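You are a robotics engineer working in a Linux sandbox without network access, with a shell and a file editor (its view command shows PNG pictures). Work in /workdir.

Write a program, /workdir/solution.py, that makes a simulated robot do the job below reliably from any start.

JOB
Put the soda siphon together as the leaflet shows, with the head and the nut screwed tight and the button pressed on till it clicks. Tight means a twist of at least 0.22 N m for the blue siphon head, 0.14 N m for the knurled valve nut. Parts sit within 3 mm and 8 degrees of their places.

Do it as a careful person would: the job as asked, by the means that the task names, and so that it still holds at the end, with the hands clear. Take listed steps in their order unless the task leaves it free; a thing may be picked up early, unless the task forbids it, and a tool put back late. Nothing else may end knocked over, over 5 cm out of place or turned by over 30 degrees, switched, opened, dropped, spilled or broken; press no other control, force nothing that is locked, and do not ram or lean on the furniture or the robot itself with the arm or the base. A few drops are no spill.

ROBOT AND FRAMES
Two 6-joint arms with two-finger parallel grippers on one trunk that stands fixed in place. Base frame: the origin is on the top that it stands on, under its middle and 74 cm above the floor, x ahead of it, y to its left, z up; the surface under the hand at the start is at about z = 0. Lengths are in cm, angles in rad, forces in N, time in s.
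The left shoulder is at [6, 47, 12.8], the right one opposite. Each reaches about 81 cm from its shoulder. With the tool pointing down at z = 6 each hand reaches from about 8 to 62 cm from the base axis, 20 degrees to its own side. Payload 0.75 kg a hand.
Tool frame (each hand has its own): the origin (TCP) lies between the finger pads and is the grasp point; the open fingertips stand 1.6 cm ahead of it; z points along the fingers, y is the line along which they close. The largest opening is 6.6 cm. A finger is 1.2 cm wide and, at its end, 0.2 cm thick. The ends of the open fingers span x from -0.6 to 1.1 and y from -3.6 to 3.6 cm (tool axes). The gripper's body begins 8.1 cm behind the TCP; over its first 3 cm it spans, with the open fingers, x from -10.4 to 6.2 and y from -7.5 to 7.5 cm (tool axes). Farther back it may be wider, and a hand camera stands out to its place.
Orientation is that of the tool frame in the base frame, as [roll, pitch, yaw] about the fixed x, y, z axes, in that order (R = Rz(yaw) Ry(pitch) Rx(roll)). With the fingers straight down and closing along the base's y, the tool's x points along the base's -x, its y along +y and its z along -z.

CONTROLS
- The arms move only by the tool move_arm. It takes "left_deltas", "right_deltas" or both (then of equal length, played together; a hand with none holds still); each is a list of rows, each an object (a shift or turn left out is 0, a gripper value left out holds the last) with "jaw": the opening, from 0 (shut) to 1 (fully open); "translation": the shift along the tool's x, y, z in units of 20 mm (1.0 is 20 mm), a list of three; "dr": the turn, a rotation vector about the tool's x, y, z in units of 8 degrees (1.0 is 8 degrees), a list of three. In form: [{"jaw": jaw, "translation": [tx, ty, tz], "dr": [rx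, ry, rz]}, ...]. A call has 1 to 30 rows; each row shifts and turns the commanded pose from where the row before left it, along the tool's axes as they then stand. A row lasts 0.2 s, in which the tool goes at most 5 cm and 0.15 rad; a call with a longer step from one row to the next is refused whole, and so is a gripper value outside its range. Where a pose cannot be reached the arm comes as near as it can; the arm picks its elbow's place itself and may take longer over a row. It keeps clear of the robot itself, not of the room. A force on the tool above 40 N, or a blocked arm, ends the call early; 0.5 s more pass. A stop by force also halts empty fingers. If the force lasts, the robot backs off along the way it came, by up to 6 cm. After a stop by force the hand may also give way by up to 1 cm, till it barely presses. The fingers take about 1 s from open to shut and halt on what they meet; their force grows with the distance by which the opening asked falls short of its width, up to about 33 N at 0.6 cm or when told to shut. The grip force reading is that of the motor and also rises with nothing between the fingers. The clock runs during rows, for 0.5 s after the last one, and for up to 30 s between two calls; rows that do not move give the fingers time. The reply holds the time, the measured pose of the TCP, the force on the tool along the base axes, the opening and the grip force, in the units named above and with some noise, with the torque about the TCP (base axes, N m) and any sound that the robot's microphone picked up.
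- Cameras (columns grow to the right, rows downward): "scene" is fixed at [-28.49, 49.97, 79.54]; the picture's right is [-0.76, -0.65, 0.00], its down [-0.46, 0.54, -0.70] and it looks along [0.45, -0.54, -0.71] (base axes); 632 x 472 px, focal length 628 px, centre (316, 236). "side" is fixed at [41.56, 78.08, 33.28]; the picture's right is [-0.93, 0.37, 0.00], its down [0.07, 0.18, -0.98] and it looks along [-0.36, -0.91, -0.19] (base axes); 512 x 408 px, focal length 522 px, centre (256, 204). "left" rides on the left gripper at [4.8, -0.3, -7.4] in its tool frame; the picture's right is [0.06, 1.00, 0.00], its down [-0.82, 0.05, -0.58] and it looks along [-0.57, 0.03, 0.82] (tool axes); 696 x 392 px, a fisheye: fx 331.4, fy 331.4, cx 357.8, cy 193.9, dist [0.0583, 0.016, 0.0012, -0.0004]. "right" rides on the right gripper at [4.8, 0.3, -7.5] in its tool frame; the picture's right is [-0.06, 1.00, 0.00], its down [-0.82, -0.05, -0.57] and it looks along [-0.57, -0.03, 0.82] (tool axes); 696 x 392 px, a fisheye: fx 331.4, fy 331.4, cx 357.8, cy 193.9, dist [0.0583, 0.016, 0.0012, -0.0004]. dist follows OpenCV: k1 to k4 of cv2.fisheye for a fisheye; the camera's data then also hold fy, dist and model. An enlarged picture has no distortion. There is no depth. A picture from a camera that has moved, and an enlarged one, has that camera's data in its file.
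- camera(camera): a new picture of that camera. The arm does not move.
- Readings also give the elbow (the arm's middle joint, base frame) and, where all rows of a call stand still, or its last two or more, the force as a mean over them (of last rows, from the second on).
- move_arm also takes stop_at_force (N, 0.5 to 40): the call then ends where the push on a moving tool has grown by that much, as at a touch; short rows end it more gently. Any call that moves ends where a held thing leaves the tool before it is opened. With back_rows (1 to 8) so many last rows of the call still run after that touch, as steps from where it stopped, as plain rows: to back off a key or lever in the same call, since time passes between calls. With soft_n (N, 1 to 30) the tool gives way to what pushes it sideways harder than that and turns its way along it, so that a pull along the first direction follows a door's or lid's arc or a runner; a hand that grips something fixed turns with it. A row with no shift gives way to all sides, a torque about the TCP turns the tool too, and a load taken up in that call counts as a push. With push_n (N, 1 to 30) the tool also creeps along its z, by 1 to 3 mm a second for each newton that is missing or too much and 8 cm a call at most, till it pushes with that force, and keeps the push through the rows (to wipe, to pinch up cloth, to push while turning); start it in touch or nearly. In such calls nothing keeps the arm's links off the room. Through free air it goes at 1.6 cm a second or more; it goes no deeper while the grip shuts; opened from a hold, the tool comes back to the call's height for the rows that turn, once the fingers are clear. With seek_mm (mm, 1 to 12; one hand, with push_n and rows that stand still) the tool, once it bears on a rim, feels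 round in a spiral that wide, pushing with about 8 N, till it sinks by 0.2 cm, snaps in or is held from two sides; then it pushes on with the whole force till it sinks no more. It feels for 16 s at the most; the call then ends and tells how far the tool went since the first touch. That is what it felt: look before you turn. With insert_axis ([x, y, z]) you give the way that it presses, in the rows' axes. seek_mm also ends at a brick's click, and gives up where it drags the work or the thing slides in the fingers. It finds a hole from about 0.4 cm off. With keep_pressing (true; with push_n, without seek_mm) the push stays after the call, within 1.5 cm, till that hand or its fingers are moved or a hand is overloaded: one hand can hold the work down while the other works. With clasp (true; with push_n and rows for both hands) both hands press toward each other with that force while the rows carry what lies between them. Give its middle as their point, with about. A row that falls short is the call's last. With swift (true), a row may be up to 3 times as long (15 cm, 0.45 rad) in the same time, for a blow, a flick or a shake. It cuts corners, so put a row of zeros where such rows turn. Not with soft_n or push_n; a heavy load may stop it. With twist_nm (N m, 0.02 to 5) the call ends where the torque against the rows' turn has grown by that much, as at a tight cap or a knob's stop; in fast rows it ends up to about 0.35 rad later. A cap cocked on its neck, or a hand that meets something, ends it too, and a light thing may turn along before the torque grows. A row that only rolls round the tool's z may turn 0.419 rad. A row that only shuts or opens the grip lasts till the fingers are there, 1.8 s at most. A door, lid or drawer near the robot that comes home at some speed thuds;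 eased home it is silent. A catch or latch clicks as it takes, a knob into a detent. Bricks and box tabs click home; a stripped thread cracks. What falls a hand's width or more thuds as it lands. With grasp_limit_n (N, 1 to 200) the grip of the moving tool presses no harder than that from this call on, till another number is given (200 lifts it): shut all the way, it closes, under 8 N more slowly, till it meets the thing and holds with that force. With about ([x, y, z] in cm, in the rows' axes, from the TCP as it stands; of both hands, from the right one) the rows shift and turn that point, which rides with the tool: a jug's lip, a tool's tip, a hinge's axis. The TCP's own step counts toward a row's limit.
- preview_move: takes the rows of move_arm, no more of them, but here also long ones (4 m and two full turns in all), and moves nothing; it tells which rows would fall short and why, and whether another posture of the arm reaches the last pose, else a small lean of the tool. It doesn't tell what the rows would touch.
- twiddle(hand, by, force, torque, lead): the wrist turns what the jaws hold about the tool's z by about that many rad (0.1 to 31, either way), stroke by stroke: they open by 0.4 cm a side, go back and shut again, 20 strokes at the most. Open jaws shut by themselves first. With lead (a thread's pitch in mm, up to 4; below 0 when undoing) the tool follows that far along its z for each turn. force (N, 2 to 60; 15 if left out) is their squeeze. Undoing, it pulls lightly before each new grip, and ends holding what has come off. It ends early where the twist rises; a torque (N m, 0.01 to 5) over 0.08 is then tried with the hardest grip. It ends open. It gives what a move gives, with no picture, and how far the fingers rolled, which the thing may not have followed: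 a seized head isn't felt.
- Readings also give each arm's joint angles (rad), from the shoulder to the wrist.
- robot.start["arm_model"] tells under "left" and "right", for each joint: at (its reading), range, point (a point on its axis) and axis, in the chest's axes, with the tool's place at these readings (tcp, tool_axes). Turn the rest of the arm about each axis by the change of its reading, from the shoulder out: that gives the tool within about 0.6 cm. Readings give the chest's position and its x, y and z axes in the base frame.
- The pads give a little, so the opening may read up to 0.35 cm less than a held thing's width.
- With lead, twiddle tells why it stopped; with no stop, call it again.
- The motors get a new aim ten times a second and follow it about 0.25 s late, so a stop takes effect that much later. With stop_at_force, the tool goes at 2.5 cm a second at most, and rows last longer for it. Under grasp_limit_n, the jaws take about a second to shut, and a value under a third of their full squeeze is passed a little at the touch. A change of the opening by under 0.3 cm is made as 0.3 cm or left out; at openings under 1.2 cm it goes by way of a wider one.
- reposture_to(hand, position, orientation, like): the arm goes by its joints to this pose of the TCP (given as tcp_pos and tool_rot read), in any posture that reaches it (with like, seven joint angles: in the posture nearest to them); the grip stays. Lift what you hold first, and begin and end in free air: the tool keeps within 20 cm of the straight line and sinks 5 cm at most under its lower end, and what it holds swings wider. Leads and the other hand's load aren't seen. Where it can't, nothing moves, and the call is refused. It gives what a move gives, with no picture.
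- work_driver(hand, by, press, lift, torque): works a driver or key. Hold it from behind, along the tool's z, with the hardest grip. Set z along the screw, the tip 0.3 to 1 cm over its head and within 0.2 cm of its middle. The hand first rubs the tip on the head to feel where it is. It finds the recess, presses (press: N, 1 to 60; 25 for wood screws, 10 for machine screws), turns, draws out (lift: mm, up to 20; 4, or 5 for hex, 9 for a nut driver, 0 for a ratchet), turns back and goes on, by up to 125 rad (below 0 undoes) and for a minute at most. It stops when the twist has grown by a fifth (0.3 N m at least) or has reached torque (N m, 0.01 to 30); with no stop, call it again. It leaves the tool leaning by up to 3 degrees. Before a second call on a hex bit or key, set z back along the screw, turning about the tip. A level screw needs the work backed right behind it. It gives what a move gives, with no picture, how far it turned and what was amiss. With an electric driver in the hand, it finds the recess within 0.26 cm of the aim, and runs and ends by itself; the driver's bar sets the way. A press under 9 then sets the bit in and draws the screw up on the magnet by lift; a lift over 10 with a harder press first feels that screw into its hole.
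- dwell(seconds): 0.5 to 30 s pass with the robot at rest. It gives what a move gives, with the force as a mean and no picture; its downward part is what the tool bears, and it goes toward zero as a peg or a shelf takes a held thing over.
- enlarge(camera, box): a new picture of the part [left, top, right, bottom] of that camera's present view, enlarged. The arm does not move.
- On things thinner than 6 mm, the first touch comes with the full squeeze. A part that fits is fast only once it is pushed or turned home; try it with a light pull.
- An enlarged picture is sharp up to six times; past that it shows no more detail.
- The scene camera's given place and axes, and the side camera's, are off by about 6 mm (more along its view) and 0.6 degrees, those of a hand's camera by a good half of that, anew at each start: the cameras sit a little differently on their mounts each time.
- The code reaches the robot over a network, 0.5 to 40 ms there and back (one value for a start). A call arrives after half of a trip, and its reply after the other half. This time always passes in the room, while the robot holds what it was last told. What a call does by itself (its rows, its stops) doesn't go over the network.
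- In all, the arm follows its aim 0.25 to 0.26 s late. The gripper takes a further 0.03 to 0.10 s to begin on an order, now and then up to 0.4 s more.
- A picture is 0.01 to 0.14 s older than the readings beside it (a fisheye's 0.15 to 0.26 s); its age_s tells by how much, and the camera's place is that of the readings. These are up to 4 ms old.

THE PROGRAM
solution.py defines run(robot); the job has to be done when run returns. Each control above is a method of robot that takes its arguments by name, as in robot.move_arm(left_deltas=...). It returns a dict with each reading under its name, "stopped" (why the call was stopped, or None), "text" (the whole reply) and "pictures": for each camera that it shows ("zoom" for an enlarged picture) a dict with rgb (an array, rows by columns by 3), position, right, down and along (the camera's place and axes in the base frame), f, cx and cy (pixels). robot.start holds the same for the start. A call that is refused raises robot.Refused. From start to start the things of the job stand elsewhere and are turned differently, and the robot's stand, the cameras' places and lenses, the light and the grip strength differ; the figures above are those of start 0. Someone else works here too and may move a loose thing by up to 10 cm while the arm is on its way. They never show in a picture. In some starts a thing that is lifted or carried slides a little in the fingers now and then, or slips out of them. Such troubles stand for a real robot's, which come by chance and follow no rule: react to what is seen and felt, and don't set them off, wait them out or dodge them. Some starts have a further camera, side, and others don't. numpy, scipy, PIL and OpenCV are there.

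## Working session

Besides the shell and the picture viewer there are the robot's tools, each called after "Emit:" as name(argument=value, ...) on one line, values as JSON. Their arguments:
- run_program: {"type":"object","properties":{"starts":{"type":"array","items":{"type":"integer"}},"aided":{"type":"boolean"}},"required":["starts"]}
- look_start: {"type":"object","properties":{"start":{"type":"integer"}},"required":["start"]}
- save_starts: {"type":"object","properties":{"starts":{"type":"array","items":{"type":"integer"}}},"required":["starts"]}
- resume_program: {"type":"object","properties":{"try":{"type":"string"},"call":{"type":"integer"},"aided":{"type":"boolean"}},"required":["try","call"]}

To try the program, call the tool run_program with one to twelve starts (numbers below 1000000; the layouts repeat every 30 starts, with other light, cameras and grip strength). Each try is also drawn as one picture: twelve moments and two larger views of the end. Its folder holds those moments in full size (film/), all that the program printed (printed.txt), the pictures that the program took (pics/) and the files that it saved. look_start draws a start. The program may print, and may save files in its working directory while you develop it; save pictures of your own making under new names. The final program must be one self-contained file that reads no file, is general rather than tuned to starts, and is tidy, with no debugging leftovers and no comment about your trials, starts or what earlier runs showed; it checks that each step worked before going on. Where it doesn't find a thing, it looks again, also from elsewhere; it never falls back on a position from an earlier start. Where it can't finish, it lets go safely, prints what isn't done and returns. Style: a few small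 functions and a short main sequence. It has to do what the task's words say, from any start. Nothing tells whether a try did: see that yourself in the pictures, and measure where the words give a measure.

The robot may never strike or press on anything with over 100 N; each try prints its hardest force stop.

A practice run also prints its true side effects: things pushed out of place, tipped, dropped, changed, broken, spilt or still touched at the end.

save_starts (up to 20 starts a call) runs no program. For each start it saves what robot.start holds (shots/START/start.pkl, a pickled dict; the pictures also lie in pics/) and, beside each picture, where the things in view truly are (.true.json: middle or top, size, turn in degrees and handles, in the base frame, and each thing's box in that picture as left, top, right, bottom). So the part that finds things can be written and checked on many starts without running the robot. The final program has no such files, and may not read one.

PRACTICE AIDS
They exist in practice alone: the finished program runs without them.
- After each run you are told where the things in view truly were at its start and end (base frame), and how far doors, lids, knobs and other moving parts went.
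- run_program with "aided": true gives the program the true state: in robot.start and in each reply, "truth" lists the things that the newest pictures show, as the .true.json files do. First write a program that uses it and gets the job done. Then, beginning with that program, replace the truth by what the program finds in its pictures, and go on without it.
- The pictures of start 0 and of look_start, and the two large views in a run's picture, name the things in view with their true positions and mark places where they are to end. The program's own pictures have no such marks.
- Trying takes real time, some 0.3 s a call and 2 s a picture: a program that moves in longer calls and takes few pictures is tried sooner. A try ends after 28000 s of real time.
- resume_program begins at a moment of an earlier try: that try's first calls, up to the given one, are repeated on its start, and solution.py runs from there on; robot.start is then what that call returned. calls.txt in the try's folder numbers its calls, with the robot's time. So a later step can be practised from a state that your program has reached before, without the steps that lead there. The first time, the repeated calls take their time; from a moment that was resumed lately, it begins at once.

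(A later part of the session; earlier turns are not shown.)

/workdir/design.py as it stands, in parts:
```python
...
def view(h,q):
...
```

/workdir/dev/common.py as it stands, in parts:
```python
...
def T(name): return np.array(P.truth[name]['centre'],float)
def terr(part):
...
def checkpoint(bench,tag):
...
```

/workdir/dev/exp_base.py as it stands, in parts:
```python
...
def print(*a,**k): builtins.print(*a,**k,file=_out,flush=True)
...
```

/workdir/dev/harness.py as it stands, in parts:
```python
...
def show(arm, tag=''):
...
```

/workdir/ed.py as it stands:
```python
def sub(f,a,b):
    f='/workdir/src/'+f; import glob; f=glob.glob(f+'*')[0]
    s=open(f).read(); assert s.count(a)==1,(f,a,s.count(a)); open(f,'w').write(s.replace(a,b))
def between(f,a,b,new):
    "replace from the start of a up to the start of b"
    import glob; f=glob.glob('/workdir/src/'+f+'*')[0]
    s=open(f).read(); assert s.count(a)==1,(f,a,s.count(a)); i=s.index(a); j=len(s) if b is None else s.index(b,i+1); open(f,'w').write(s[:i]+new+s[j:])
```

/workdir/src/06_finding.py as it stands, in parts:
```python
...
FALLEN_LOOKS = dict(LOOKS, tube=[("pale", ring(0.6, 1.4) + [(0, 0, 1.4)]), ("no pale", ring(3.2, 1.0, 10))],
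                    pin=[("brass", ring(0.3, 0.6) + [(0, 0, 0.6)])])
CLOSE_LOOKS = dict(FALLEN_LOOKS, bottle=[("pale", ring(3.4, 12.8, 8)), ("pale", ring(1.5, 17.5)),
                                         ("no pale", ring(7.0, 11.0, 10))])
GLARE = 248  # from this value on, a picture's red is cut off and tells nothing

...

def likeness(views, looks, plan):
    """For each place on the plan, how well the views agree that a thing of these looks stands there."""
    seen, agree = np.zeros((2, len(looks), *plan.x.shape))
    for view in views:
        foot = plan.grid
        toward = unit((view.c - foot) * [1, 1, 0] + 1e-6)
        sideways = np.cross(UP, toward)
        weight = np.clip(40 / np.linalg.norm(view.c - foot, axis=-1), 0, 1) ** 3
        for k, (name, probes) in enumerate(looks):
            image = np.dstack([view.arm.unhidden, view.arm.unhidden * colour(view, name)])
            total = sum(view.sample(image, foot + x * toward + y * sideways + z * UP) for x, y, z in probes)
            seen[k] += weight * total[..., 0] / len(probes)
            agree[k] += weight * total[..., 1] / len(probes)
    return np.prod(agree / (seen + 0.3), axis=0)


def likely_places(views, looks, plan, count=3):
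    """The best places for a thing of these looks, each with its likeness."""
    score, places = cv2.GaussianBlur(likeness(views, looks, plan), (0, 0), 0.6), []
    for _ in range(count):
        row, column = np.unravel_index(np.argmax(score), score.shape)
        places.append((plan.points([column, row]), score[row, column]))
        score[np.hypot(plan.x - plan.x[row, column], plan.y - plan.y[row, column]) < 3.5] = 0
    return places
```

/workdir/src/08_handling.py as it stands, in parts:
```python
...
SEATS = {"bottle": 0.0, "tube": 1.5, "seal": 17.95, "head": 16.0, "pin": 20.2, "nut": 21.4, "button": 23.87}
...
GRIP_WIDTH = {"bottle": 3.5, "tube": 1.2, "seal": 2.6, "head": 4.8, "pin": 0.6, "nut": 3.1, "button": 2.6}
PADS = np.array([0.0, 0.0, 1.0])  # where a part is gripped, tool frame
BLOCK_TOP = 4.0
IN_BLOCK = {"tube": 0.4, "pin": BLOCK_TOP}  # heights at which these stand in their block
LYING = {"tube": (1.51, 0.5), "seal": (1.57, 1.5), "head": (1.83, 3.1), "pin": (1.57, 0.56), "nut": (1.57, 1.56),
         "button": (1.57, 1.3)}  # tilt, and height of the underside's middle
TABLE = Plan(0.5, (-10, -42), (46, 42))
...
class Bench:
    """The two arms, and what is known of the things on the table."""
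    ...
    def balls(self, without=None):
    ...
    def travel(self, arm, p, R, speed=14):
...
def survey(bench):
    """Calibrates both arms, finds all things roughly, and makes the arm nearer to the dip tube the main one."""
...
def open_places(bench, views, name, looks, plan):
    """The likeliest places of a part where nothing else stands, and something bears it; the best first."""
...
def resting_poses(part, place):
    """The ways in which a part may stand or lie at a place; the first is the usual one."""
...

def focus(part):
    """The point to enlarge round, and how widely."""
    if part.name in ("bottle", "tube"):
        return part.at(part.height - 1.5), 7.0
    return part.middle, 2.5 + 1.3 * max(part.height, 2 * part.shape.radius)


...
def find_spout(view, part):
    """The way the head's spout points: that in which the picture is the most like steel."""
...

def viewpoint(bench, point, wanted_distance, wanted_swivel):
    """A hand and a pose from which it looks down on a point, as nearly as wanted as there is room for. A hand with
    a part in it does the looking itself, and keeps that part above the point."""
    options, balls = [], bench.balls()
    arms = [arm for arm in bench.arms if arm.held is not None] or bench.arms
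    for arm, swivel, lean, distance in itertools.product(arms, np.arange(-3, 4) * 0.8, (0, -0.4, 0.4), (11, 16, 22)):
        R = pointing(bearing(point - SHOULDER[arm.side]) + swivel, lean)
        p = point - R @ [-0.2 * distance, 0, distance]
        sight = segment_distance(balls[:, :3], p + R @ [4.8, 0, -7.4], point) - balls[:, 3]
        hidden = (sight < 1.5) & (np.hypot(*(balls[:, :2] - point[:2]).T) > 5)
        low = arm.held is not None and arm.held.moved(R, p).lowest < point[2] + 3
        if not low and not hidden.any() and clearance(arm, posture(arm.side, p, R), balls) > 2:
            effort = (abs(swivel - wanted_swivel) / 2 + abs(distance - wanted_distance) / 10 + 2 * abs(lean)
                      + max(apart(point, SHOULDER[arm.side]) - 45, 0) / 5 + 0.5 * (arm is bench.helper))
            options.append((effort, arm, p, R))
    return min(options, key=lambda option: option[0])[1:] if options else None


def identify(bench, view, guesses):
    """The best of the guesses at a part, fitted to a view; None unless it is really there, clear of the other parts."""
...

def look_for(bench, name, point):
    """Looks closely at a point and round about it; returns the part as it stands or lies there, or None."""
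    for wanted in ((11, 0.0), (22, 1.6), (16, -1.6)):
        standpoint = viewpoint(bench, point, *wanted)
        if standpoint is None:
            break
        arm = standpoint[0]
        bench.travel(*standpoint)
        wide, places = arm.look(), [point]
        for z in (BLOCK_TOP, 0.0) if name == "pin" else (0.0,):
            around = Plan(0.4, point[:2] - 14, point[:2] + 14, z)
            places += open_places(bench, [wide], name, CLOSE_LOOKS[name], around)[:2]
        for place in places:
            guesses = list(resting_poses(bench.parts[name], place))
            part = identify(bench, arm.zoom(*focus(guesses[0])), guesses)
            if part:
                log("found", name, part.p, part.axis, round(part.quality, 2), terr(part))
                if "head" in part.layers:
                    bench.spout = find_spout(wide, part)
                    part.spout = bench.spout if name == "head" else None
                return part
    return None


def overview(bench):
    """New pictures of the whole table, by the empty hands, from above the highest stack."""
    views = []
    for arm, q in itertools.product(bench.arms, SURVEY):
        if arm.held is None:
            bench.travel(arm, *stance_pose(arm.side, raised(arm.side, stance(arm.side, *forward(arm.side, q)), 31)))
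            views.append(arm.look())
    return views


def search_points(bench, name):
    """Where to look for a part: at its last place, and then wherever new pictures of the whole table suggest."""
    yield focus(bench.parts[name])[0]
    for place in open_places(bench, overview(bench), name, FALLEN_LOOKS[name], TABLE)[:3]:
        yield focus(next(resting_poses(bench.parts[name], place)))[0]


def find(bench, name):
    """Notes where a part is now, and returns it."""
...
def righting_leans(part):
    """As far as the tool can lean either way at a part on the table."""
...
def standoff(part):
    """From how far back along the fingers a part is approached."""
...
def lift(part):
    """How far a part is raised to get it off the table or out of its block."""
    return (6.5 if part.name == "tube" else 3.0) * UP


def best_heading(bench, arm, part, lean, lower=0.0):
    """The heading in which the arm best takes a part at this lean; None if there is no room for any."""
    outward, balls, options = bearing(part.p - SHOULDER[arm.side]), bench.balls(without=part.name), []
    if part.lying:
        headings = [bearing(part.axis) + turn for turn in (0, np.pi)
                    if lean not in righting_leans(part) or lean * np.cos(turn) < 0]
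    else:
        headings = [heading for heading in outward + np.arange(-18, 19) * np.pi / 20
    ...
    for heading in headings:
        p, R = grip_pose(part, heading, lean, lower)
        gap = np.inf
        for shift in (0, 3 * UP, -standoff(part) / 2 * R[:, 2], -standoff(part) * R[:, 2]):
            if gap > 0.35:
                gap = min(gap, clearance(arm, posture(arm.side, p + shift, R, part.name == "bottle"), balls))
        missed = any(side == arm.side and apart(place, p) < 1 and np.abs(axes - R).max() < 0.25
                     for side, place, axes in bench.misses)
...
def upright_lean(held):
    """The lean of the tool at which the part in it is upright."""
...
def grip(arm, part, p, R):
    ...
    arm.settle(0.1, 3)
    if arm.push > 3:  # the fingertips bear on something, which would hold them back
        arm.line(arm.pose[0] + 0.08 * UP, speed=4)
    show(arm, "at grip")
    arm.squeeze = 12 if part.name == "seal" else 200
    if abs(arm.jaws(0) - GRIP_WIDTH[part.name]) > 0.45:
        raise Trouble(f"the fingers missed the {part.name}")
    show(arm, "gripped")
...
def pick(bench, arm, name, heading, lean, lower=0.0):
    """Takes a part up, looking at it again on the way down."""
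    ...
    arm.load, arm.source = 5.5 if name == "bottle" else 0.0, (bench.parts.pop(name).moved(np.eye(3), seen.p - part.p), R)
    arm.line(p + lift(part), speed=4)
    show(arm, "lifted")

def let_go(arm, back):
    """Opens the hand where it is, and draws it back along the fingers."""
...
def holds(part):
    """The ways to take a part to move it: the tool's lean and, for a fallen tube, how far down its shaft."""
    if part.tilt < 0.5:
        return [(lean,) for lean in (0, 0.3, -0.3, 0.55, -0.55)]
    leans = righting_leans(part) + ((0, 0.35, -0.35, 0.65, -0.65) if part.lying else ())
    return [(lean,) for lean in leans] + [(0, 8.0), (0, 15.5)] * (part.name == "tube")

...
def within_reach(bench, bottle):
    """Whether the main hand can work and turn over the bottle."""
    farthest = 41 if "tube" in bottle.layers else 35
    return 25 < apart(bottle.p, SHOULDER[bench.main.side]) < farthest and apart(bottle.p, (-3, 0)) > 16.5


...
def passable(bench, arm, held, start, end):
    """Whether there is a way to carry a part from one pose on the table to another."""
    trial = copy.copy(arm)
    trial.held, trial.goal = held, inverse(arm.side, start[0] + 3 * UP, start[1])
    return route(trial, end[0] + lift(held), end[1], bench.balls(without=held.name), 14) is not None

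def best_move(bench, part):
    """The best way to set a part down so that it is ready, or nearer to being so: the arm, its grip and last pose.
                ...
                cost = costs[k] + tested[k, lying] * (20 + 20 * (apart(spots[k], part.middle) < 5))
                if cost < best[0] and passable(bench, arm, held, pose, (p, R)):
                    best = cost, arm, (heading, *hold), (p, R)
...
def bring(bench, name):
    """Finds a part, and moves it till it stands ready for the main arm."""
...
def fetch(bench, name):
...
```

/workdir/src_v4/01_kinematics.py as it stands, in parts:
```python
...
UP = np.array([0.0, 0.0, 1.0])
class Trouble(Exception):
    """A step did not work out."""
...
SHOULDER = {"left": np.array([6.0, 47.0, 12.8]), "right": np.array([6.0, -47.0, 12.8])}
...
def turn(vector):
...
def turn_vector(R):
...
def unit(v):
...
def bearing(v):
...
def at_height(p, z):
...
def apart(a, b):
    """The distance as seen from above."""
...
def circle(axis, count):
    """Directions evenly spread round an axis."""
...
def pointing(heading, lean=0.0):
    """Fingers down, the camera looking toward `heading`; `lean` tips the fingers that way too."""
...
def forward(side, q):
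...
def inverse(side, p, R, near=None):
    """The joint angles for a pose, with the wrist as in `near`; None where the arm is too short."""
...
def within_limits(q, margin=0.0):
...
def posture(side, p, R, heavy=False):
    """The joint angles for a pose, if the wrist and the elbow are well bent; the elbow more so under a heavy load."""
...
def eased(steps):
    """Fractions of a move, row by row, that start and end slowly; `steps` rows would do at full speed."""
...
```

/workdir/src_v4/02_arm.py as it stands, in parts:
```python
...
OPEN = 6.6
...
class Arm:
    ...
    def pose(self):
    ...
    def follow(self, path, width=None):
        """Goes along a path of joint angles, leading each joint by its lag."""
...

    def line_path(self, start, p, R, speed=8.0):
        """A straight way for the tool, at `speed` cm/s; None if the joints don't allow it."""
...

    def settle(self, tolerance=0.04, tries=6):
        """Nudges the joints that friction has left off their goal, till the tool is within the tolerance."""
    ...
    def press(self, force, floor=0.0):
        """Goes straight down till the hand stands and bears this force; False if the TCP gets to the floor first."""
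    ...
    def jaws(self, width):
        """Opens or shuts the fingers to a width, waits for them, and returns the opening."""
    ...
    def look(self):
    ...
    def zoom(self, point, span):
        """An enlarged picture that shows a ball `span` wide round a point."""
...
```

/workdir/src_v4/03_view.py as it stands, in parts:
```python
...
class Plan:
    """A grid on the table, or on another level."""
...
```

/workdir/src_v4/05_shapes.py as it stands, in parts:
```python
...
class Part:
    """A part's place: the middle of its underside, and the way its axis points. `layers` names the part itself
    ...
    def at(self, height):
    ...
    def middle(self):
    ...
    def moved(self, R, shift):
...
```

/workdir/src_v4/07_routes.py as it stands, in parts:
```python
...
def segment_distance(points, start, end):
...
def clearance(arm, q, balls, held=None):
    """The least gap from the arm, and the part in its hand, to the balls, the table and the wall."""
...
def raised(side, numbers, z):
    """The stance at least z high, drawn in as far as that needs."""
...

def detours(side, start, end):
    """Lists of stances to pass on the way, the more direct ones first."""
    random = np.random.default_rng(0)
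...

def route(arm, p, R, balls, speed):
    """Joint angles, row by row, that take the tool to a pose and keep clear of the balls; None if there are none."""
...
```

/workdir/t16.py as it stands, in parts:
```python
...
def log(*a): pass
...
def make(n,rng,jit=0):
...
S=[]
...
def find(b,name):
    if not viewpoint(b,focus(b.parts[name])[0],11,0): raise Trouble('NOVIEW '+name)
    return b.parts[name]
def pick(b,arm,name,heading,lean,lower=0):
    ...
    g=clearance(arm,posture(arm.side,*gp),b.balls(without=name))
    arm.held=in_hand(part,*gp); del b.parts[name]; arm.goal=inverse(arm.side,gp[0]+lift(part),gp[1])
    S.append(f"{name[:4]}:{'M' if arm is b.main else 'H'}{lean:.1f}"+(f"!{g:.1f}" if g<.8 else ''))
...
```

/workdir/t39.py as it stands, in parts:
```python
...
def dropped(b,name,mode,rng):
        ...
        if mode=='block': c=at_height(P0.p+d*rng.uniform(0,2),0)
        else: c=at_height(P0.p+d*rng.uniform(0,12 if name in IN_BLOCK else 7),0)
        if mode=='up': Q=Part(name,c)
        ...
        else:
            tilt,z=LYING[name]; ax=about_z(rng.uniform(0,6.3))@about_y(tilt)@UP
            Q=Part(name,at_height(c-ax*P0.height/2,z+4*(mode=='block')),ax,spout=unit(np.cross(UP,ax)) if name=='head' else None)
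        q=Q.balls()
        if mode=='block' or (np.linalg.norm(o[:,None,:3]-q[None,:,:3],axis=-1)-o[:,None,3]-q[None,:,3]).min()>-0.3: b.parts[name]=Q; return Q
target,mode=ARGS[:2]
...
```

View /workdir/v/a.png

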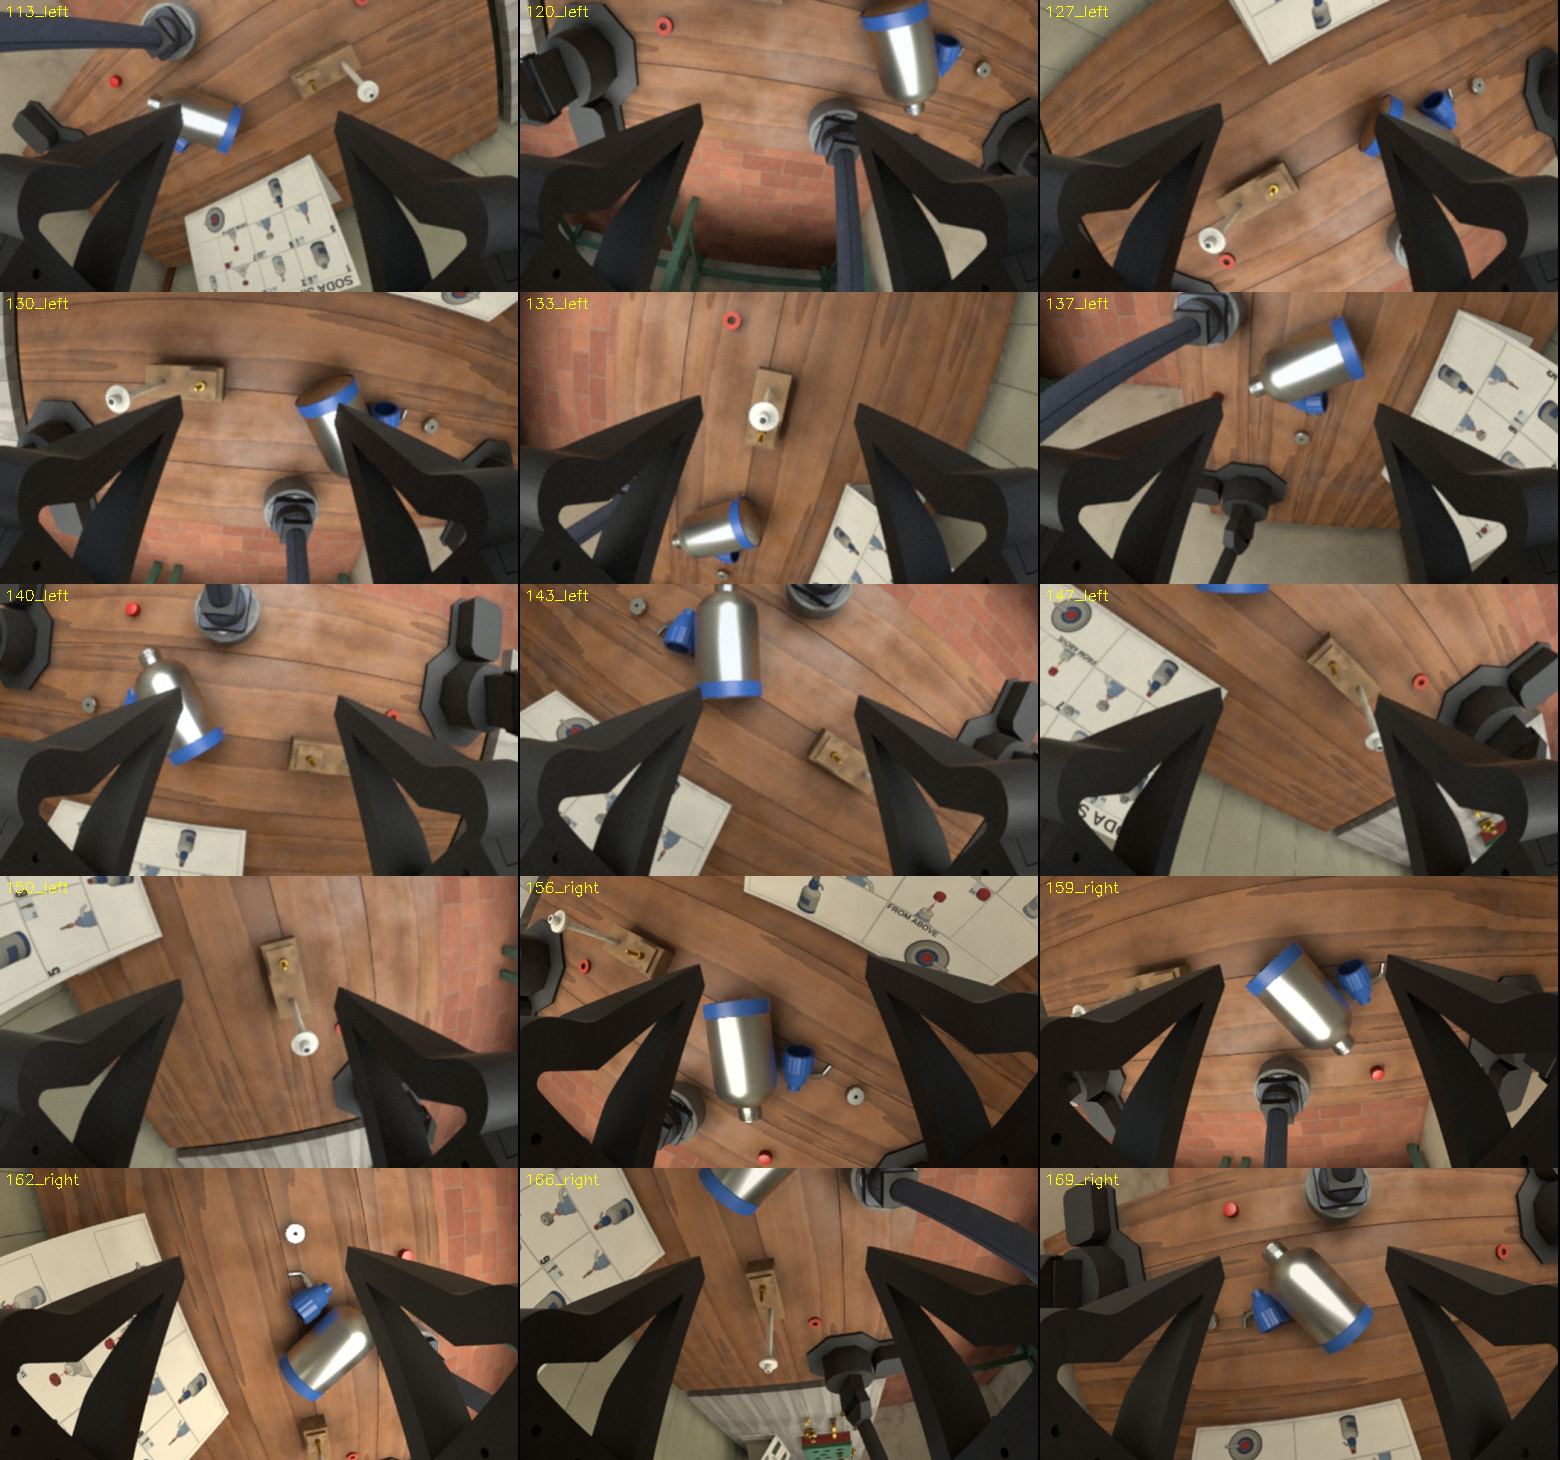

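```bash
cd /workdir && cat > t43.py <<'E'
# heights at which things are carried between places on the table
import sys
ARGS=sys.argv[1:]; sys.argv=['x']; __name__='x'
exec(open('t16.py').read())
H=[]
def route0(arm,p,R,balls,speed):
    path=route(arm,p,R,balls,speed)
    if path is None: raise Trouble('no way')
    if arm.held is not None and arm.held.moved(R,p).lowest<10:
        parts=[arm.held.moved(*forward(arm.side,q)[::-1]) for q in path]
        over=sum(bool(np.any((np.linalg.norm(balls[:,:2]-x.middle[:2],axis=1)<balls[:,3]+x.shape.radius)&(balls[:,2]<x.lowest))) for x in parts)
        H.append('%s h%.0f n%d over%d'%(arm.held.name[:4],max(x.lowest for x in parts),len(path),over))
for n in range(int(ARGS[0]),int(ARGS[1])+1):
    RNG=np.random.default_rng(n); b=make(n%30,RNG,0); H.clear(); t0=time.time()
    try:
        bring(b,'bottle')
        for name in list(SEATS)[1:]:
            fetch(b,name); b.main.held=None; b.parts['bottle'].layers[name]=SEATS[name]
    except Trouble as e: H.append('FAIL '+str(e))
    print(n,' | '.join(H),'| %.0fs'%(time.time()-t0),flush=True)
E
export OMP_NUM_THREADS=1; (python3 t43.py 0 14 > v/p0.txt 2>&1 & python3 t43.py 15 29 > v/p1.txt 2>&1; wait); cat v/p0.txt v/p1.txt | cut -c1-170
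```

```text
0 bott h3 n7 over0 | head h3 n13 over0 | head h8 n37 over0 | nut h6 n20 over0 | butt h3 n17 over0 | 4s
1 bott h6 n16 over5 | head h3 n19 over0 | head h5 n29 over0 | nut h6 n38 over0 | 6s
2 bott h3 n14 over0 | seal h6 n36 over0 | head h6 n52 over0 | nut h3 n15 over0 | butt h3 n17 over0 | 3s
3 bott h3 n19 over0 | head h6 n65 over0 | head h3 n36 over0 | nut h3 n29 over0 | butt h3 n22 over0 | 2s
4 bott h3 n10 over0 | head h5 n26 over0 | nut h6 n36 over0 | butt h3 n12 over0 | 4s
5 bott h3 n15 over0 | bott h3 n23 over0 | head h3 n32 over0 | butt h3 n22 over0 | 2s
6 bott h3 n15 over0 | head h9 n28 over0 | head h3 n34 over0 | butt h3 n13 over0 | 2s
7 bott h3 n10 over0 | seal h6 n29 over0 | head h3 n14 over0 | head h6 n44 over0 | nut h6 n23 over0 | butt h3 n22 over0 | 2s
8 bott h3 n16 over0 | head h3 n12 over0 | head h3 n23 over0 | nut h3 n10 over0 | 2s
9 bott h3 n7 over0 | head h3 n16 over0 | head h9 n43 over0 | 4s
10 bott h6 n45 over18 | head h3 n20 over0 | head h5 n40 over0 | butt h3 n16 over0 | 3s
11 bott h6 n22 over0 | head h6 n27 over0 | head h3 n31 over0 | butt h3 n18 over0 | 2s
12 head h6 n26 over0 | head h5 n38 over0 | nut h6 n14 over0 | butt h3 n8 over0 | 2s
13 bott h3 n7 over0 | head h3 n18 over0 | head h3 n34 over0 | nut h6 n31 over0 | butt h3 n20 over0 | 1s
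14 bott h6 n27 over2 | seal h6 n38 over0 | head h3 n21 over0 | nut h3 n17 over0 | butt h6 n34 over0 | 2s
15 bott h6 n29 over8 | head h6 n22 over0 | head h3 n28 over0 | 2s
16 bott h6 n19 over9 | head h3 n47 over0 | nut h3 n21 over0 | butt h6 n26 over0 | 2s
17 bott h3 n10 over0 | head h3 n37 over0 | nut h3 n15 over0 | butt h3 n15 over0 | 2s
18 bott h3 n10 over0 | head h3 n20 over0 | butt h6 n21 over0 | 1s
19 bott h6 n18 over7 | seal h6 n22 over0 | head h3 n19 over0 | nut h6 n35 over0 | butt h6 n36 over0 | 2s
20 bott h3 n9 over0 | head h6 n40 over0 | head h5 n47 over0 | butt h6 n19 over0 | 2s
21 bott h3 n8 over0 | head h3 n27 over0 | 1s
22 bott h9 n49 over10 | bott h3 n9 over0 | head h3 n10 over0 | head h3 n37 over0 | nut h6 n28 over0 | butt h3 n14 over0 | 2s
23 bott h6 n23 over5 | bott h3 n7 over0 | head h12 n30 over4 | 2s
24 bott h3 n7 over0 | head h5 n28 over0 | 2s
25 bott h9 n36 over23 | seal h9 n28 over0 | head h3 n18 over0 | head h3 n35 over0 | nut h3 n14 over0 | 11s
26 bott h3 n8 over0 | head h9 n33 over0 | head h3 n37 over0 | butt h6 n20 over0 | 2s
27 bott h9 n39 over15 | bott h3 n5 over0 | seal h21 n61 over0 | head h3 n43 over0 | nut h6 n20 over0 | butt h3 n15 over0 | 6s
28 bott h6 n23 over11 | bott h6 n17 over9 | head h5 n32 over0 | nut h6 n12 over0 | 2s
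29 bott h9 n25 over12 | head h6 n31 over0 | nut h6 n39 over0 | butt h3 n14 over0 | 2s
```

```bash
cd /workdir && python3 - <<'E'
from ed import *
between('07','def detours(','def route(','''def detours(side, start, end, laden):
    """Lists of stances to pass on the way, the more direct ones first. A laden hand goes round things if it can."""
    random, lowest = np.random.default_rng(0), min(start[2], end[2])

    def aside(z):
        return raised(side, start + (end - start) * random.random(5) + random.normal(0, [0.2, 8, 0, 0, 0]), z)

    yield []
    for _ in range(40 * laden):
        yield from ([aside(lowest)], [aside(lowest), aside(lowest)])
    for z in np.arange(lowest + 3, 44, 3):
        up, over = raised(side, start, z), raised(side, end, z)
        yield from ([raised(side, (start + end) / 2, z)], [up], [over], [up, over])
        for stop in [aside(z) for _ in range(12)]:
            yield from ([stop], [up, stop, over])


''')
sub('07','detours(side, start, end):\n            stops','detours(side, start, end, arm.held is not None):\n            stops')
E
export OMP_NUM_THREADS=1; (python3 t43.py 0 14 > v/p0.txt 2>&1 & python3 t43.py 15 29 > v/p1.txt 2>&1; wait); cat v/p0.txt v/p1.txt | cut -c1-170
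```

```text
0 bott h3 n7 over0 | head h3 n13 over0 | head h3 n38 over0 | nut h3 n19 over0 | butt h3 n17 over0 | 4s
1 bott h6 n16 over5 | head h3 n19 over0 | head h3 n34 over0 | nut h3 n38 over0 | 7s
2 bott h3 n14 over0 | seal h9 n31 over0 | head h3 n54 over0 | nut h3 n15 over0 | butt h3 n17 over0 | 3s
3 bott h3 n19 over0 | head h3 n48 over0 | head h3 n36 over0 | nut h3 n29 over0 | butt h3 n22 over0 | 2s
4 bott h3 n10 over0 | head h3 n31 over0 | nut h3 n30 over0 | butt h3 n12 over0 | 4s
5 bott h3 n15 over0 | bott h3 n23 over0 | head h3 n32 over0 | butt h3 n22 over0 | 2s
6 bott h3 n15 over0 | head h9 n28 over0 | head h3 n34 over0 | butt h3 n13 over0 | 2s
7 bott h3 n10 over0 | seal h3 n16 over0 | head h3 n14 over0 | head h3 n38 over0 | nut h3 n20 over0 | butt h3 n22 over0 | 2s
8 bott h3 n16 over0 | head h3 n12 over0 | head h3 n23 over0 | nut h3 n10 over0 | 2s
9 bott h3 n7 over0 | head h3 n16 over0 | head h6 n45 over0 | 5s
10 bott h6 n45 over18 | head h3 n20 over0 | head h3 n41 over0 | butt h3 n16 over0 | 4s
11 bott h3 n21 over0 | head h3 n26 over0 | head h3 n31 over0 | butt h3 n18 over0 | 2s
12 head h3 n27 over0 | head h5 n39 over0 | nut h3 n16 over0 | butt h3 n8 over0 | 3s
13 bott h3 n7 over0 | head h3 n18 over0 | head h3 n34 over0 | nut h3 n29 over0 | butt h3 n20 over0 | 1s
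14 bott h3 n29 over0 | seal h6 n38 over0 | head h3 n21 over0 | nut h3 n17 over0 | butt h6 n37 over0 | 3s
15 bott h6 n29 over8 | head h3 n19 over0 | head h3 n28 over0 | 2s
16 bott h6 n19 over9 | head h3 n47 over0 | nut h3 n21 over0 | butt h3 n29 over0 | 2s
17 bott h3 n10 over0 | head h3 n37 over0 | nut h3 n15 over0 | butt h3 n15 over0 | 2s
18 bott h3 n10 over0 | head h3 n20 over0 | butt h3 n21 over0 | 1s
19 bott h3 n18 over2 | seal h3 n15 over0 | head h3 n19 over0 | nut h3 n30 over0 | butt h3 n28 over0 | 2s
20 bott h3 n9 over0 | head h3 n45 over0 | head h3 n47 over0 | butt h3 n22 over0 | 2s
21 bott h3 n8 over0 | head h3 n27 over0 | 1s
22 bott h9 n40 over11 | bott h3 n9 over0 | head h3 n10 over0 | head h3 n37 over0 | nut h3 n48 over0 | butt h3 n14 over0 | 3s
23 bott h6 n23 over5 | bott h3 n7 over0 | head h12 n30 over4 | 4s
24 bott h3 n7 over0 | head h4 n26 over4 | 2s
25 bott h9 n33 over22 | seal h9 n40 over0 | head h3 n18 over0 | head h3 n35 over0 | nut h3 n14 over0 | 12s
26 bott h3 n8 over0 | head h3 n32 over0 | head h3 n37 over0 | butt h3 n20 over0 | 2s
27 bott h6 n46 over12 | bott h3 n5 over0 | seal h21 n63 over13 | head h3 n43 over0 | nut h3 n19 over0 | butt h3 n15 over0 | 8s
28 bott h6 n27 over16 | bott h6 n17 over9 | head h3 n33 over0 | nut h6 n12 over0 | 3s
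29 bott h6 n35 over12 | head h3 n28 over0 | nut h3 n27 over0 | butt h3 n14 over0 | 3s
```

```bash
cd /workdir && python3 - <<'E'
from ed import *
sub('06','''GLARE = 248''','''# The fallen bottle's looks, round its middle: (toward its neck, sideways, up).
FALLEN_BOTTLE = [("blue", [(-7.9, 0, 9.4), (-7.9, 2.4, 8.8), (-7.9, -2.4, 8.8)]), ("no blue", [(-5.8, 0, 9.3)]),
                 ("pale", [(x, 0, 8.5) for x in (-5, -2, 1, 4)]), ("pale", [(7.6, 0, 5.5)]),
                 ("no pale", [(8, 4, 4.7), (8, -4, 4.7), (11, 0, 4.7), (0, 6.5, 4.7), (0, -6.5, 4.7)])]
GLARE = 248''')
sub('06','''def likeness(views, looks, plan):
    """For each place on the plan, how well the views agree that a thing of these looks stands there."""''','''def likeness(views, looks, plan, way=None):
    """For each place on the plan, how well the views agree that a thing of these looks stands there, or lies there
    pointing this way."""''')
sub('06','''        toward = unit((view.c - foot) * [1, 1, 0] + 1e-6)
''','''        toward = unit((view.c - foot) * [1, 1, 0] + 1e-6) if way is None else way
''')
sub('06','''def likely_places(views, looks, plan, count=3):''','''def likely_places(views, looks, plan, count, way=None):''')
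sub('06','''likeness(views, looks, plan), (0, 0), 0.6)''','''likeness(views, looks, plan, way), (0, 0), 0.6)''')
s=open('src/06_finding.py').read().rstrip('\n')
s+='''


def fallen_bottle(views, plan):
    """The likeliest way for the bottle to lie on its side, in a list; an empty one if nothing looks like it."""
    place, score, way = max(((*likely_places(views, FALLEN_BOTTLE, plan, 1, way)[0], way) for way in circle(UP, 36)),
                            key=lambda option: option[1])
    log("fallen", place, score, way)
    return [Part("bottle", at_height(place, 4.8) - 8.75 * way, way)] if score > 0.02 else []
'''
open('src/06_finding.py','w').write(s)
sub('08','''    if part.name in ("bottle", "tube"):
        return part.at(part.height - 1.5), 7.0
''','''    if part.name == "bottle" and part.lying:
        return part.at(11.0), 20.0
    if part.name in ("bottle", "tube"):
        return part.at(part.height - 1.5), 7.0
''')
between('08','def look_for(','def overview(','''def candidates(bench, name, views, looks, plan, count):
    """For each of the likeliest places of a part, the ways in which it may rest there."""
    poses = [resting_poses(bench.parts[name], place) for place in open_places(bench, views, name, looks, plan)[:count]]
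    fallen = fallen_bottle(views, plan) if name == "bottle" else []
    return [[bottle] for bottle in fallen] + [list(ways) for ways in poses]


def guesses_near(bench, name, point, view):
    """Ways for a part to rest at a point, and then at the places round about that the view suggests."""
    yield list(resting_poses(bench.parts[name], point))
    for z in (BLOCK_TOP, 0.0) if name == "pin" else (0.0,):
        yield from candidates(bench, name, [view], CLOSE_LOOKS[name], Plan(0.4, point[:2] - 14, point[:2] + 14, z), 2)


def look_for(bench, name, point):
    """Looks closely at a point and round about it; returns the part as it stands or lies there, or None."""
    for wanted in ((11, 0.0), (22, 1.6), (16, -1.6)):
        standpoint = viewpoint(bench, point, *wanted)
        if standpoint is None:
            break
        arm = standpoint[0]
        bench.travel(*standpoint)
        wide = arm.look()
        for guesses in guesses_near(bench, name, point, wide):
            part = identify(bench, arm.zoom(*focus(guesses[0])), guesses)
            if part:
                log("found", name, part.p, part.axis, round(part.quality, 2), terr(part))
                if "head" in part.layers:
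                    bench.spout = find_spout(wide, part)
                    part.spout = bench.spout if name == "head" else None
                return part
    return None


''')
sub('08','''    for place in open_places(bench, overview(bench), name, FALLEN_LOOKS[name], TABLE)[:3]:
        yield focus(next(resting_poses(bench.parts[name], place)))[0]
''','''    for guesses in candidates(bench, name, overview(bench), FALLEN_LOOKS[name], TABLE, 3):
        yield focus(guesses[0])[0]
''')
sub('08','''def best_heading(bench, arm, part, lean, lower=0.0):''','''def lifting_poses(part, p, R):
    """The tool's poses in raising a part. The fallen bottle, too heavy to hold level, is tipped up over its rim."""
    if part.name != "bottle" or not part.lying:
        return [(p + lift(part), R)]
    rim, swing = at_height(part.p, 0), part.tilt * unit(np.cross(part.axis, UP))
    return [(rim + turn(f * swing) @ (p - rim) + max(20 * f - 15, 0) * UP, turn(f * swing) @ R) for f in eased(20)]


def best_heading(bench, arm, part, lean, lower=0.0):''')
sub('08','''        for shift in (0, 3 * UP, -standoff(part) / 2 * R[:, 2], -standoff(part) * R[:, 2]):
            if gap > 0.35:
                gap = min(gap, clearance(arm, posture(arm.side, p + shift, R, part.name == "bottle"), balls))
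''','''        for pose in [(p - f * standoff(part) * R[:, 2], R) for f in (0, 0.5, 1)] + lifting_poses(part, p, R):
            if gap > 0.35:
                gap = min(gap, clearance(arm, posture(arm.side, *pose, part.name == "bottle"), balls))
''')
sub('08','''    if arm.push > 3:  # the fingertips bear on something, which would hold them back
        arm.line(arm.pose[0] + 0.08 * UP, speed=4)
''','')
sub('08','''    if abs(arm.jaws(0) - GRIP_WIDTH[part.name]) > 0.45:
''','''    if arm.jaws(0) > GRIP_WIDTH[part.name] + 0.45:  # fingertips that rub on the table are held back
        arm.line(arm.pose[0] + 0.12 * UP, speed=4)
        arm.jaws(0)
    if abs(arm.opening - GRIP_WIDTH[part.name]) > 0.45:
''')
sub('08','''    arm.line(p + lift(part), speed=4)
    show(arm, "lifted")''','''    arm.trace(lifting_poses(seen, p, R), speed=4)
    show(arm, "lifted")''')
between('02','    def line_path(','    def settle(','''    def trace(self, poses, speed, width=None):
        """Takes the tool straight from pose to pose at `speed` cm/s, easing in and out of the longer steps."""
        path = [self.goal]
        for p, R in poses:
            p0, R0 = forward(self.side, path[-1])
            swivel = turn_vector(R0.T @ R)
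            for f in eased(max(np.linalg.norm(p - p0) / (0.2 * speed), np.linalg.norm(swivel) / 0.1)):
                q = inverse(self.side, p0 + (p - p0) * f, R0 @ turn(swivel * f), path[-1])
                if not within_limits(q, -0.03) or np.abs(q - path[-1]).max() > 0.5:
                    raise Trouble(f"the {self.side} arm can't reach {np.round(p, 1)}")
                path.append(q)
        self.follow(path[1:], width)

    def line(self, p, R=None, speed=8.0, width=None):
        self.trace([(p, forward(self.side, self.goal)[1] if R is None else R)], speed, width)

''')
sub('08','for f in eased(20)]','for f in eased(48)]')
sub('08','''    leans = righting_leans(part) + ((0, 0.35, -0.35, 0.65, -0.65) if part.lying else ())
''','''    leans = righting_leans(part) + ((0, 0.35, -0.35, 0.65, -0.65) if part.lying and part.name != "bottle" else ())
''')
sub('08','''    """Whether the main hand can work and turn over the bottle."""
    farthest = 41 if "tube" in bottle.layers else 35
    return 25 < apart(bottle.p, SHOULDER[bench.main.side]) < farthest and apart(bottle.p, (-3, 0)) > 16.5
''','''    """Whether the bottle stands where the main hand can work and turn over it."""
    farthest, reach = 41 if "tube" in bottle.layers else 35, apart(bottle.p, SHOULDER[bench.main.side])
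    return not bottle.lying and 25 < reach < farthest and apart(bottle.p, (-3, 0)) > 16.5
''')
sub('08','''    """Whether there is a way to carry a part from one pose on the table to another."""
    trial = copy.copy(arm)
    trial.held, trial.goal = held, inverse(arm.side, start[0] + 3 * UP, start[1])
''','''    """Whether there is a way to carry a part from one pose to just over another."""
    trial = copy.copy(arm)
    trial.held, trial.goal = held, inverse(arm.side, *start)
''')
sub('08','passable(bench, arm, held, pose, (p, R))','passable(bench, arm, held, lifting_poses(part, *pose)[-1], (p, R))')
s=open('t16.py').read().replace("arm.goal=inverse(arm.side,gp[0]+lift(part),gp[1])","arm.goal=inverse(arm.side,*lifting_poses(part,*gp)[-1])");open('t16.py','w').write(s)
s=open('t39.py').read().replace("            tilt,z=LYING[name];","            tilt,z=LYING.get(name,(1.57,4.8));").replace("12 if name in IN_BLOCK else 7","12 if name in IN_BLOCK else 20 if name=='bottle' else 7").replace("        bring(b,'bottle')\n","        if target=='bottle': Q=dropped(b,'bottle',mode,RNG); S.append('drop(%.0f,%.0f) %.0f'%(*Q.middle[:2],np.degrees(bearing(Q.axis))))\n        bring(b,'bottle')\n").replace("        for name in list(SEATS)[1:]:","        for name in list(SEATS)[1:]*(target!='bottle'):").replace("if mode=='block' or (np","if mode=='block' or -5<c[0]<38 and abs(c[1])<38 and (np");open('t39.py','w').write(s)
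E
grep -n "line_path" src/*.py; export OMP_NUM_THREADS=1; (timeout 560 python3 t39.py bottle lie 0 19 > v/p0.txt 2>&1 &  timeout 560 python3 t39.py bottle lie 20 39 > v/p1.txt 2>&1; wait); cat v/p0.txt v/p1.txt | cut -c1-200
```

```text
0 drop(22,15) -138 FAIL NOVIEW bottle | 0s
1 drop(12,25) -57 FAIL NOVIEW bottle | 0s
2 drop(26,-8) 39 FAIL NOVIEW bottle | 0s
3 drop(29,-6) -60 FAIL NOVIEW bottle | 0s
4 drop(6,14) 126 FAIL NOVIEW bottle | 0s
5 drop(19,30) -115 FAIL NOVIEW bottle | 0s
6 drop(17,14) 39 FAIL NOVIEW bottle | 0s
7 drop(16,8) 13 FAIL NOVIEW bottle | 0s
8 drop(24,11) 48 FAIL NOVIEW bottle | 0s
9 drop(8,9) -24 FAIL NOVIEW bottle | 0s
10 drop(8,-17) -46 FAIL NOVIEW bottle | 0s
11 drop(26,-2) 30 FAIL NOVIEW bottle | 0s
12 drop(7,13) -36 FAIL NOVIEW bottle | 0s
13 drop(28,-17) 81 FAIL NOVIEW bottle | 0s
14 drop(28,-1) -88 FAIL NOVIEW bottle | 0s
15 drop(32,35) 95 FAIL NOVIEW bottle | 0s
16 drop(17,3) -108 FAIL NOVIEW bottle | 0s
17 drop(7,9) -49 FAIL NOVIEW bottle | 0s
18 drop(23,-26) -140 FAIL NOVIEW bottle | 0s
19 drop(26,9) -79 FAIL NOVIEW bottle | 0s
20 drop(14,10) -106 FAIL NOVIEW bottle | 0s
21 drop(1,27) 94 FAIL NOVIEW bottle | 0s
22 drop(-5,24) 40 FAIL NOVIEW bottle | 0s
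23 drop(21,-16) -61 FAIL NOVIEW bottle | 0s
24 drop(19,11) -42 FAIL NOVIEW bottle | 0s
25 drop(29,30) 88 FAIL NOVIEW bottle | 0s
26 drop(10,29) -138 FAIL NOVIEW bottle | 0s
27 drop(37,-38) -82 FAIL NOVIEW bottle | 0s
28 drop(0,-21) -10 FAIL NOVIEW bottle | 0s
29 drop(16,7) -1 FAIL NOVIEW bottle | 0s
30 drop(9,13) 172 FAIL NOVIEW bottle | 0s
31 drop(8,29) -16 FAIL NOVIEW bottle | 0s
32 drop(21,-7) -67 FAIL NOVIEW bottle | 0s
33 drop(25,1) 89 FAIL NOVIEW bottle | 0s
34 drop(26,14) -124 FAIL NOVIEW bottle | 0s
35 drop(24,28) 28 FAIL NOVIEW bottle | 0s
36 drop(35,11) 71 FAIL NOVIEW bottle | 0s
37 drop(16,8) -56 FAIL NOVIEW bottle | 0s
38 drop(19,8) -40 FAIL NOVIEW bottle | 0s
39 drop(7,18) -80 FAIL NOVIEW bottle | 0s
```

```bash
cd /workdir && python3 - <<'E'
from ed import *
sub('08','def viewpoint(bench, point, wanted_distance, wanted_swivel):','def viewpoint(bench, name, point, wanted_distance, wanted_swivel):')
sub('08','''    """A hand and a pose from which it looks down on a point, as nearly as wanted as there is room for. A hand with
    a part in it does the looking itself, and keeps that part above the point."""
    options, balls = [], bench.balls()
''','''    """A hand and a pose from which it looks down for a part at a point, as nearly as wanted as there is room for.
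    A hand with a part in it does the looking itself, and keeps that part above the point."""
    options, balls, others = [], bench.balls(), bench.balls(without=name)
''')
sub('08','''        sight = segment_distance(balls[:, :3], p + R @ [4.8, 0, -7.4], point) - balls[:, 3]
        hidden = (sight < 1.5) & (np.hypot(*(balls[:, :2] - point[:2]).T) > 5)
''','''        sight = segment_distance(others[:, :3], p + R @ [4.8, 0, -7.4], point) - others[:, 3]
        hidden = (sight < 1.5) & (np.hypot(*(others[:, :2] - point[:2]).T) > 5)
''')
sub('08','viewpoint(bench, point, *wanted)','viewpoint(bench, name, point, *wanted)')
s=open('t16.py').read().replace("viewpoint(b,focus","viewpoint(b,name,focus");open('t16.py','w').write(s)
E
export OMP_NUM_THREADS=1; (timeout 560 python3 t39.py bottle lie 0 19 > v/p0.txt 2>&1 &  timeout 560 python3 t39.py bottle lie 20 39 > v/p1.txt 2>&1; wait); cat v/p0.txt v/p1.txt | cut -c1-200
```

```text
0 drop(22,15) -138 FAIL neither arm has room to move the bottle | 0s
1 drop(12,25) -57 FAIL neither arm has room to move the bottle | 0s
2 drop(26,-8) 39 FAIL neither arm has room to move the bottle | 0s
3 drop(29,-6) -60 FAIL neither arm has room to move the bottle | 0s
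4 drop(6,14) 126 FAIL neither arm has room to move the bottle | 0s
5 drop(19,30) -115 | 0s
6 drop(17,14) 39 FAIL neither arm has room to move the bottle | 0s
7 drop(16,8) 13 FAIL neither arm has room to move the bottle | 0s
8 drop(24,11) 48 FAIL neither arm has room to move the bottle | 0s
9 drop(8,9) -24 FAIL neither arm has room to move the bottle | 0s
10 drop(8,-17) -46 FAIL neither arm has room to move the bottle | 0s
11 drop(26,-2) 30 FAIL neither arm has room to move the bottle | 0s
12 drop(7,13) -36 | 0s
13 drop(28,-17) 81 FAIL neither arm has room to move the bottle | 0s
14 drop(28,-1) -88 FAIL neither arm has room to move the bottle | 0s
15 drop(32,35) 95 FAIL neither arm has room to move the bottle | 0s
16 drop(17,3) -108 FAIL neither arm has room to move the bottle | 0s
17 drop(7,9) -49 FAIL neither arm has room to move the bottle | 0s
18 drop(23,-26) -140 FAIL neither arm has room to move the bottle | 0s
19 drop(26,9) -79 FAIL neither arm has room to move the bottle | 0s
20 drop(14,10) -106 FAIL neither arm has room to move the bottle | 0s
21 drop(1,27) 94 FAIL neither arm has room to move the bottle | 0s
22 drop(-5,24) 40 FAIL neither arm has room to move the bottle | 0s
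23 drop(21,-16) -61 FAIL neither arm has room to move the bottle | 0s
24 drop(19,11) -42 FAIL neither arm has room to move the bottle | 0s
25 drop(29,30) 88 FAIL neither arm has room to move the bottle | 0s
26 drop(10,29) -138 | 0s
27 drop(37,-38) -82 FAIL neither arm has room to move the bottle | 0s
28 drop(0,-21) -10 FAIL neither arm has room to move the bottle | 0s
29 drop(16,7) -1 FAIL neither arm has room to move the bottle | 0s
30 drop(9,13) 172 | 0s
31 drop(8,29) -16 FAIL neither arm has room to move the bottle | 0s
32 drop(21,-7) -67 FAIL neither arm has room to move the bottle | 0s
33 drop(25,1) 89 FAIL neither arm has room to move the bottle | 0s
34 drop(26,14) -124 FAIL neither arm has room to move the bottle | 0s
35 drop(24,28) 28 | 0s
36 drop(35,11) 71 FAIL neither arm has room to move the bottle | 0s
37 drop(16,8) -56 FAIL neither arm has room to move the bottle | 0s
38 drop(19,8) -40 FAIL neither arm has room to move the bottle | 0s
39 drop(7,18) -80 FAIL neither arm has room to move the bottle | 0s
```

```bash
cd /workdir && cp src/08_handling.py v/08_arc.py && cp src_v4/02_arm.py src/02_arm.py && python3 - <<'E'
from ed import *
between('08','def lifting_poses(','def best_heading(','')
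sub('08','''        for pose in [(p - f * standoff(part) * R[:, 2], R) for f in (0, 0.5, 1)] + lifting_poses(part, p, R):
            if gap > 0.35:
                gap = min(gap, clearance(arm, posture(arm.side, *pose, part.name == "bottle"), balls))
''','''        for shift in (0, lift(part), -standoff(part) / 2 * R[:, 2], -standoff(part) * R[:, 2]):
            if gap > 0.35:
                gap = min(gap, clearance(arm, posture(arm.side, p + shift, R, part.name == "bottle"), balls))
''')
sub('08','''    """How far a part is raised to get it off the table or out of its block."""
    return (6.5 if part.name == "tube" else 3.0) * UP
''','''    """How far a part is raised to get it off the table or out of its block."""
    return (15.0 if toppled(part) else 6.5 if part.name == "tube" else 3.0) * UP
''')
sub('08','''def focus(part):''','''def toppled(part):
    return part.name == "bottle" and part.lying


def focus(part):''')
sub('08','''    if part.name == "bottle" and part.lying:
        return part.at(11.0), 20.0''','''    if toppled(part):
        return part.at(11.0), 20.0''')
sub('08','arm.trace(lifting_poses(seen, p, R), speed=4)','arm.line(p + lift(part), speed=4)')
sub('08','lifting_poses(part, *pose)[-1]','(pose[0] + lift(part), pose[1])')
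sub('08','''    leans = righting_leans(part) + ((0, 0.35, -0.35, 0.65, -0.65) if part.lying and part.name != "bottle" else ())
''','''    leans = righting_leans(part) + ((0, 0.35, -0.35, 0.65, -0.65) if part.lying else ())
''')
sub('08','''    if part.tilt < 0.5:
        return [(lean,) for lean in (0, 0.3''','''    if part.tilt < 0.5 or toppled(part):
        return [(lean,) for lean in (0, 0.3''')
sub('08','''arm.squeeze = 12 if part.name == "seal" else 200''','''arm.squeeze = SQ if part.name == "seal" or toppled(part) else 200''')
s=open('t16.py').read().replace("arm.goal=inverse(arm.side,*lifting_poses(part,*gp)[-1])","arm.goal=inverse(arm.side,gp[0]+lift(part),gp[1])");open('t16.py','w').write(s)
E
cat > dev/topple.py <<'E'
SQ=12
def topple(b,k):
    part=find(b,'bottle')
    arm,hold,pose=best_move(b,part)
    pick(b,arm,'bottle',*hold)
    # over the open middle of the table, leaning
    best=None
    for x,y in itertools.product(range(12,30,2),range(-14,15,2)):
        for sw in (0.6,-0.6,1.2,-1.2,2,-2):
            R=pointing(bearing(np.array([x,y,0])-SHOULDER[arm.side])+sw,upright_lean(arm.held)+(0.55,-0.55)[k%2]); p=np.array([x,y,21.])
            c=clearance(arm,posture(arm.side,p,R,True),b.balls(),arm.held)
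            low=b.balls(); low=low[low[:,2]<8]; room=min(np.min(np.linalg.norm(low[:,:2]-q[:2],axis=1)-low[:,3]) for q in (p,arm.held.moved(R,p).p))
            if c>2 and (best is None or room>best[0]): best=(room,p,R)
    b.travel(arm,*best[1:],speed=10); arm.look(); log('before drop',P.truth['bottle'])
    b.parts['bottle']=Part('bottle',at_height(best[1],0))
    arm.held=None; arm.load=0; arm.jaws(OPEN); P.dwell(seconds=5); arm.look(); log('after drop',P.truth['bottle'])
def experiment(robot):
    global SQ
    b=Bench(robot); survey(b); find(b,'head')
    k=int(abs(T('bottle')[0])*10)
    topple(b,k); checkpoint(b,'bottle1')
    part=find(b,'bottle'); checkpoint(b,'found')
    if not part.lying: return
    SQ=(8,12,18)[k%3]
    for hold,arm in itertools.product(holds(part),b.arms):
        h=best_heading(b,arm,part,*hold)
        if h is not None: break
    else: log('no hold'); return
    pick(b,arm,'bottle',h,*hold); arm.look(); log('SQ',SQ,hold,P.truth['bottle'],'pads',arm.pose[0]+arm.pose[1]@PADS)
    P.dwell(seconds=3); arm.look(); log('later',P.truth['bottle']); checkpoint(b,'hanging')
    arm.zoom(arm.pose[0]-6*UP,18)
    arm.load=0; arm.press(7,12); arm.look(); log('down',P.truth['bottle'],arm.pose[0]); let_go(arm,5); P.dwell(seconds=3); arm.look(); log('end',P.truth['bottle'])
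E
./b.sh dev/common.py dev/topple.py
```

```text
(no output)
```

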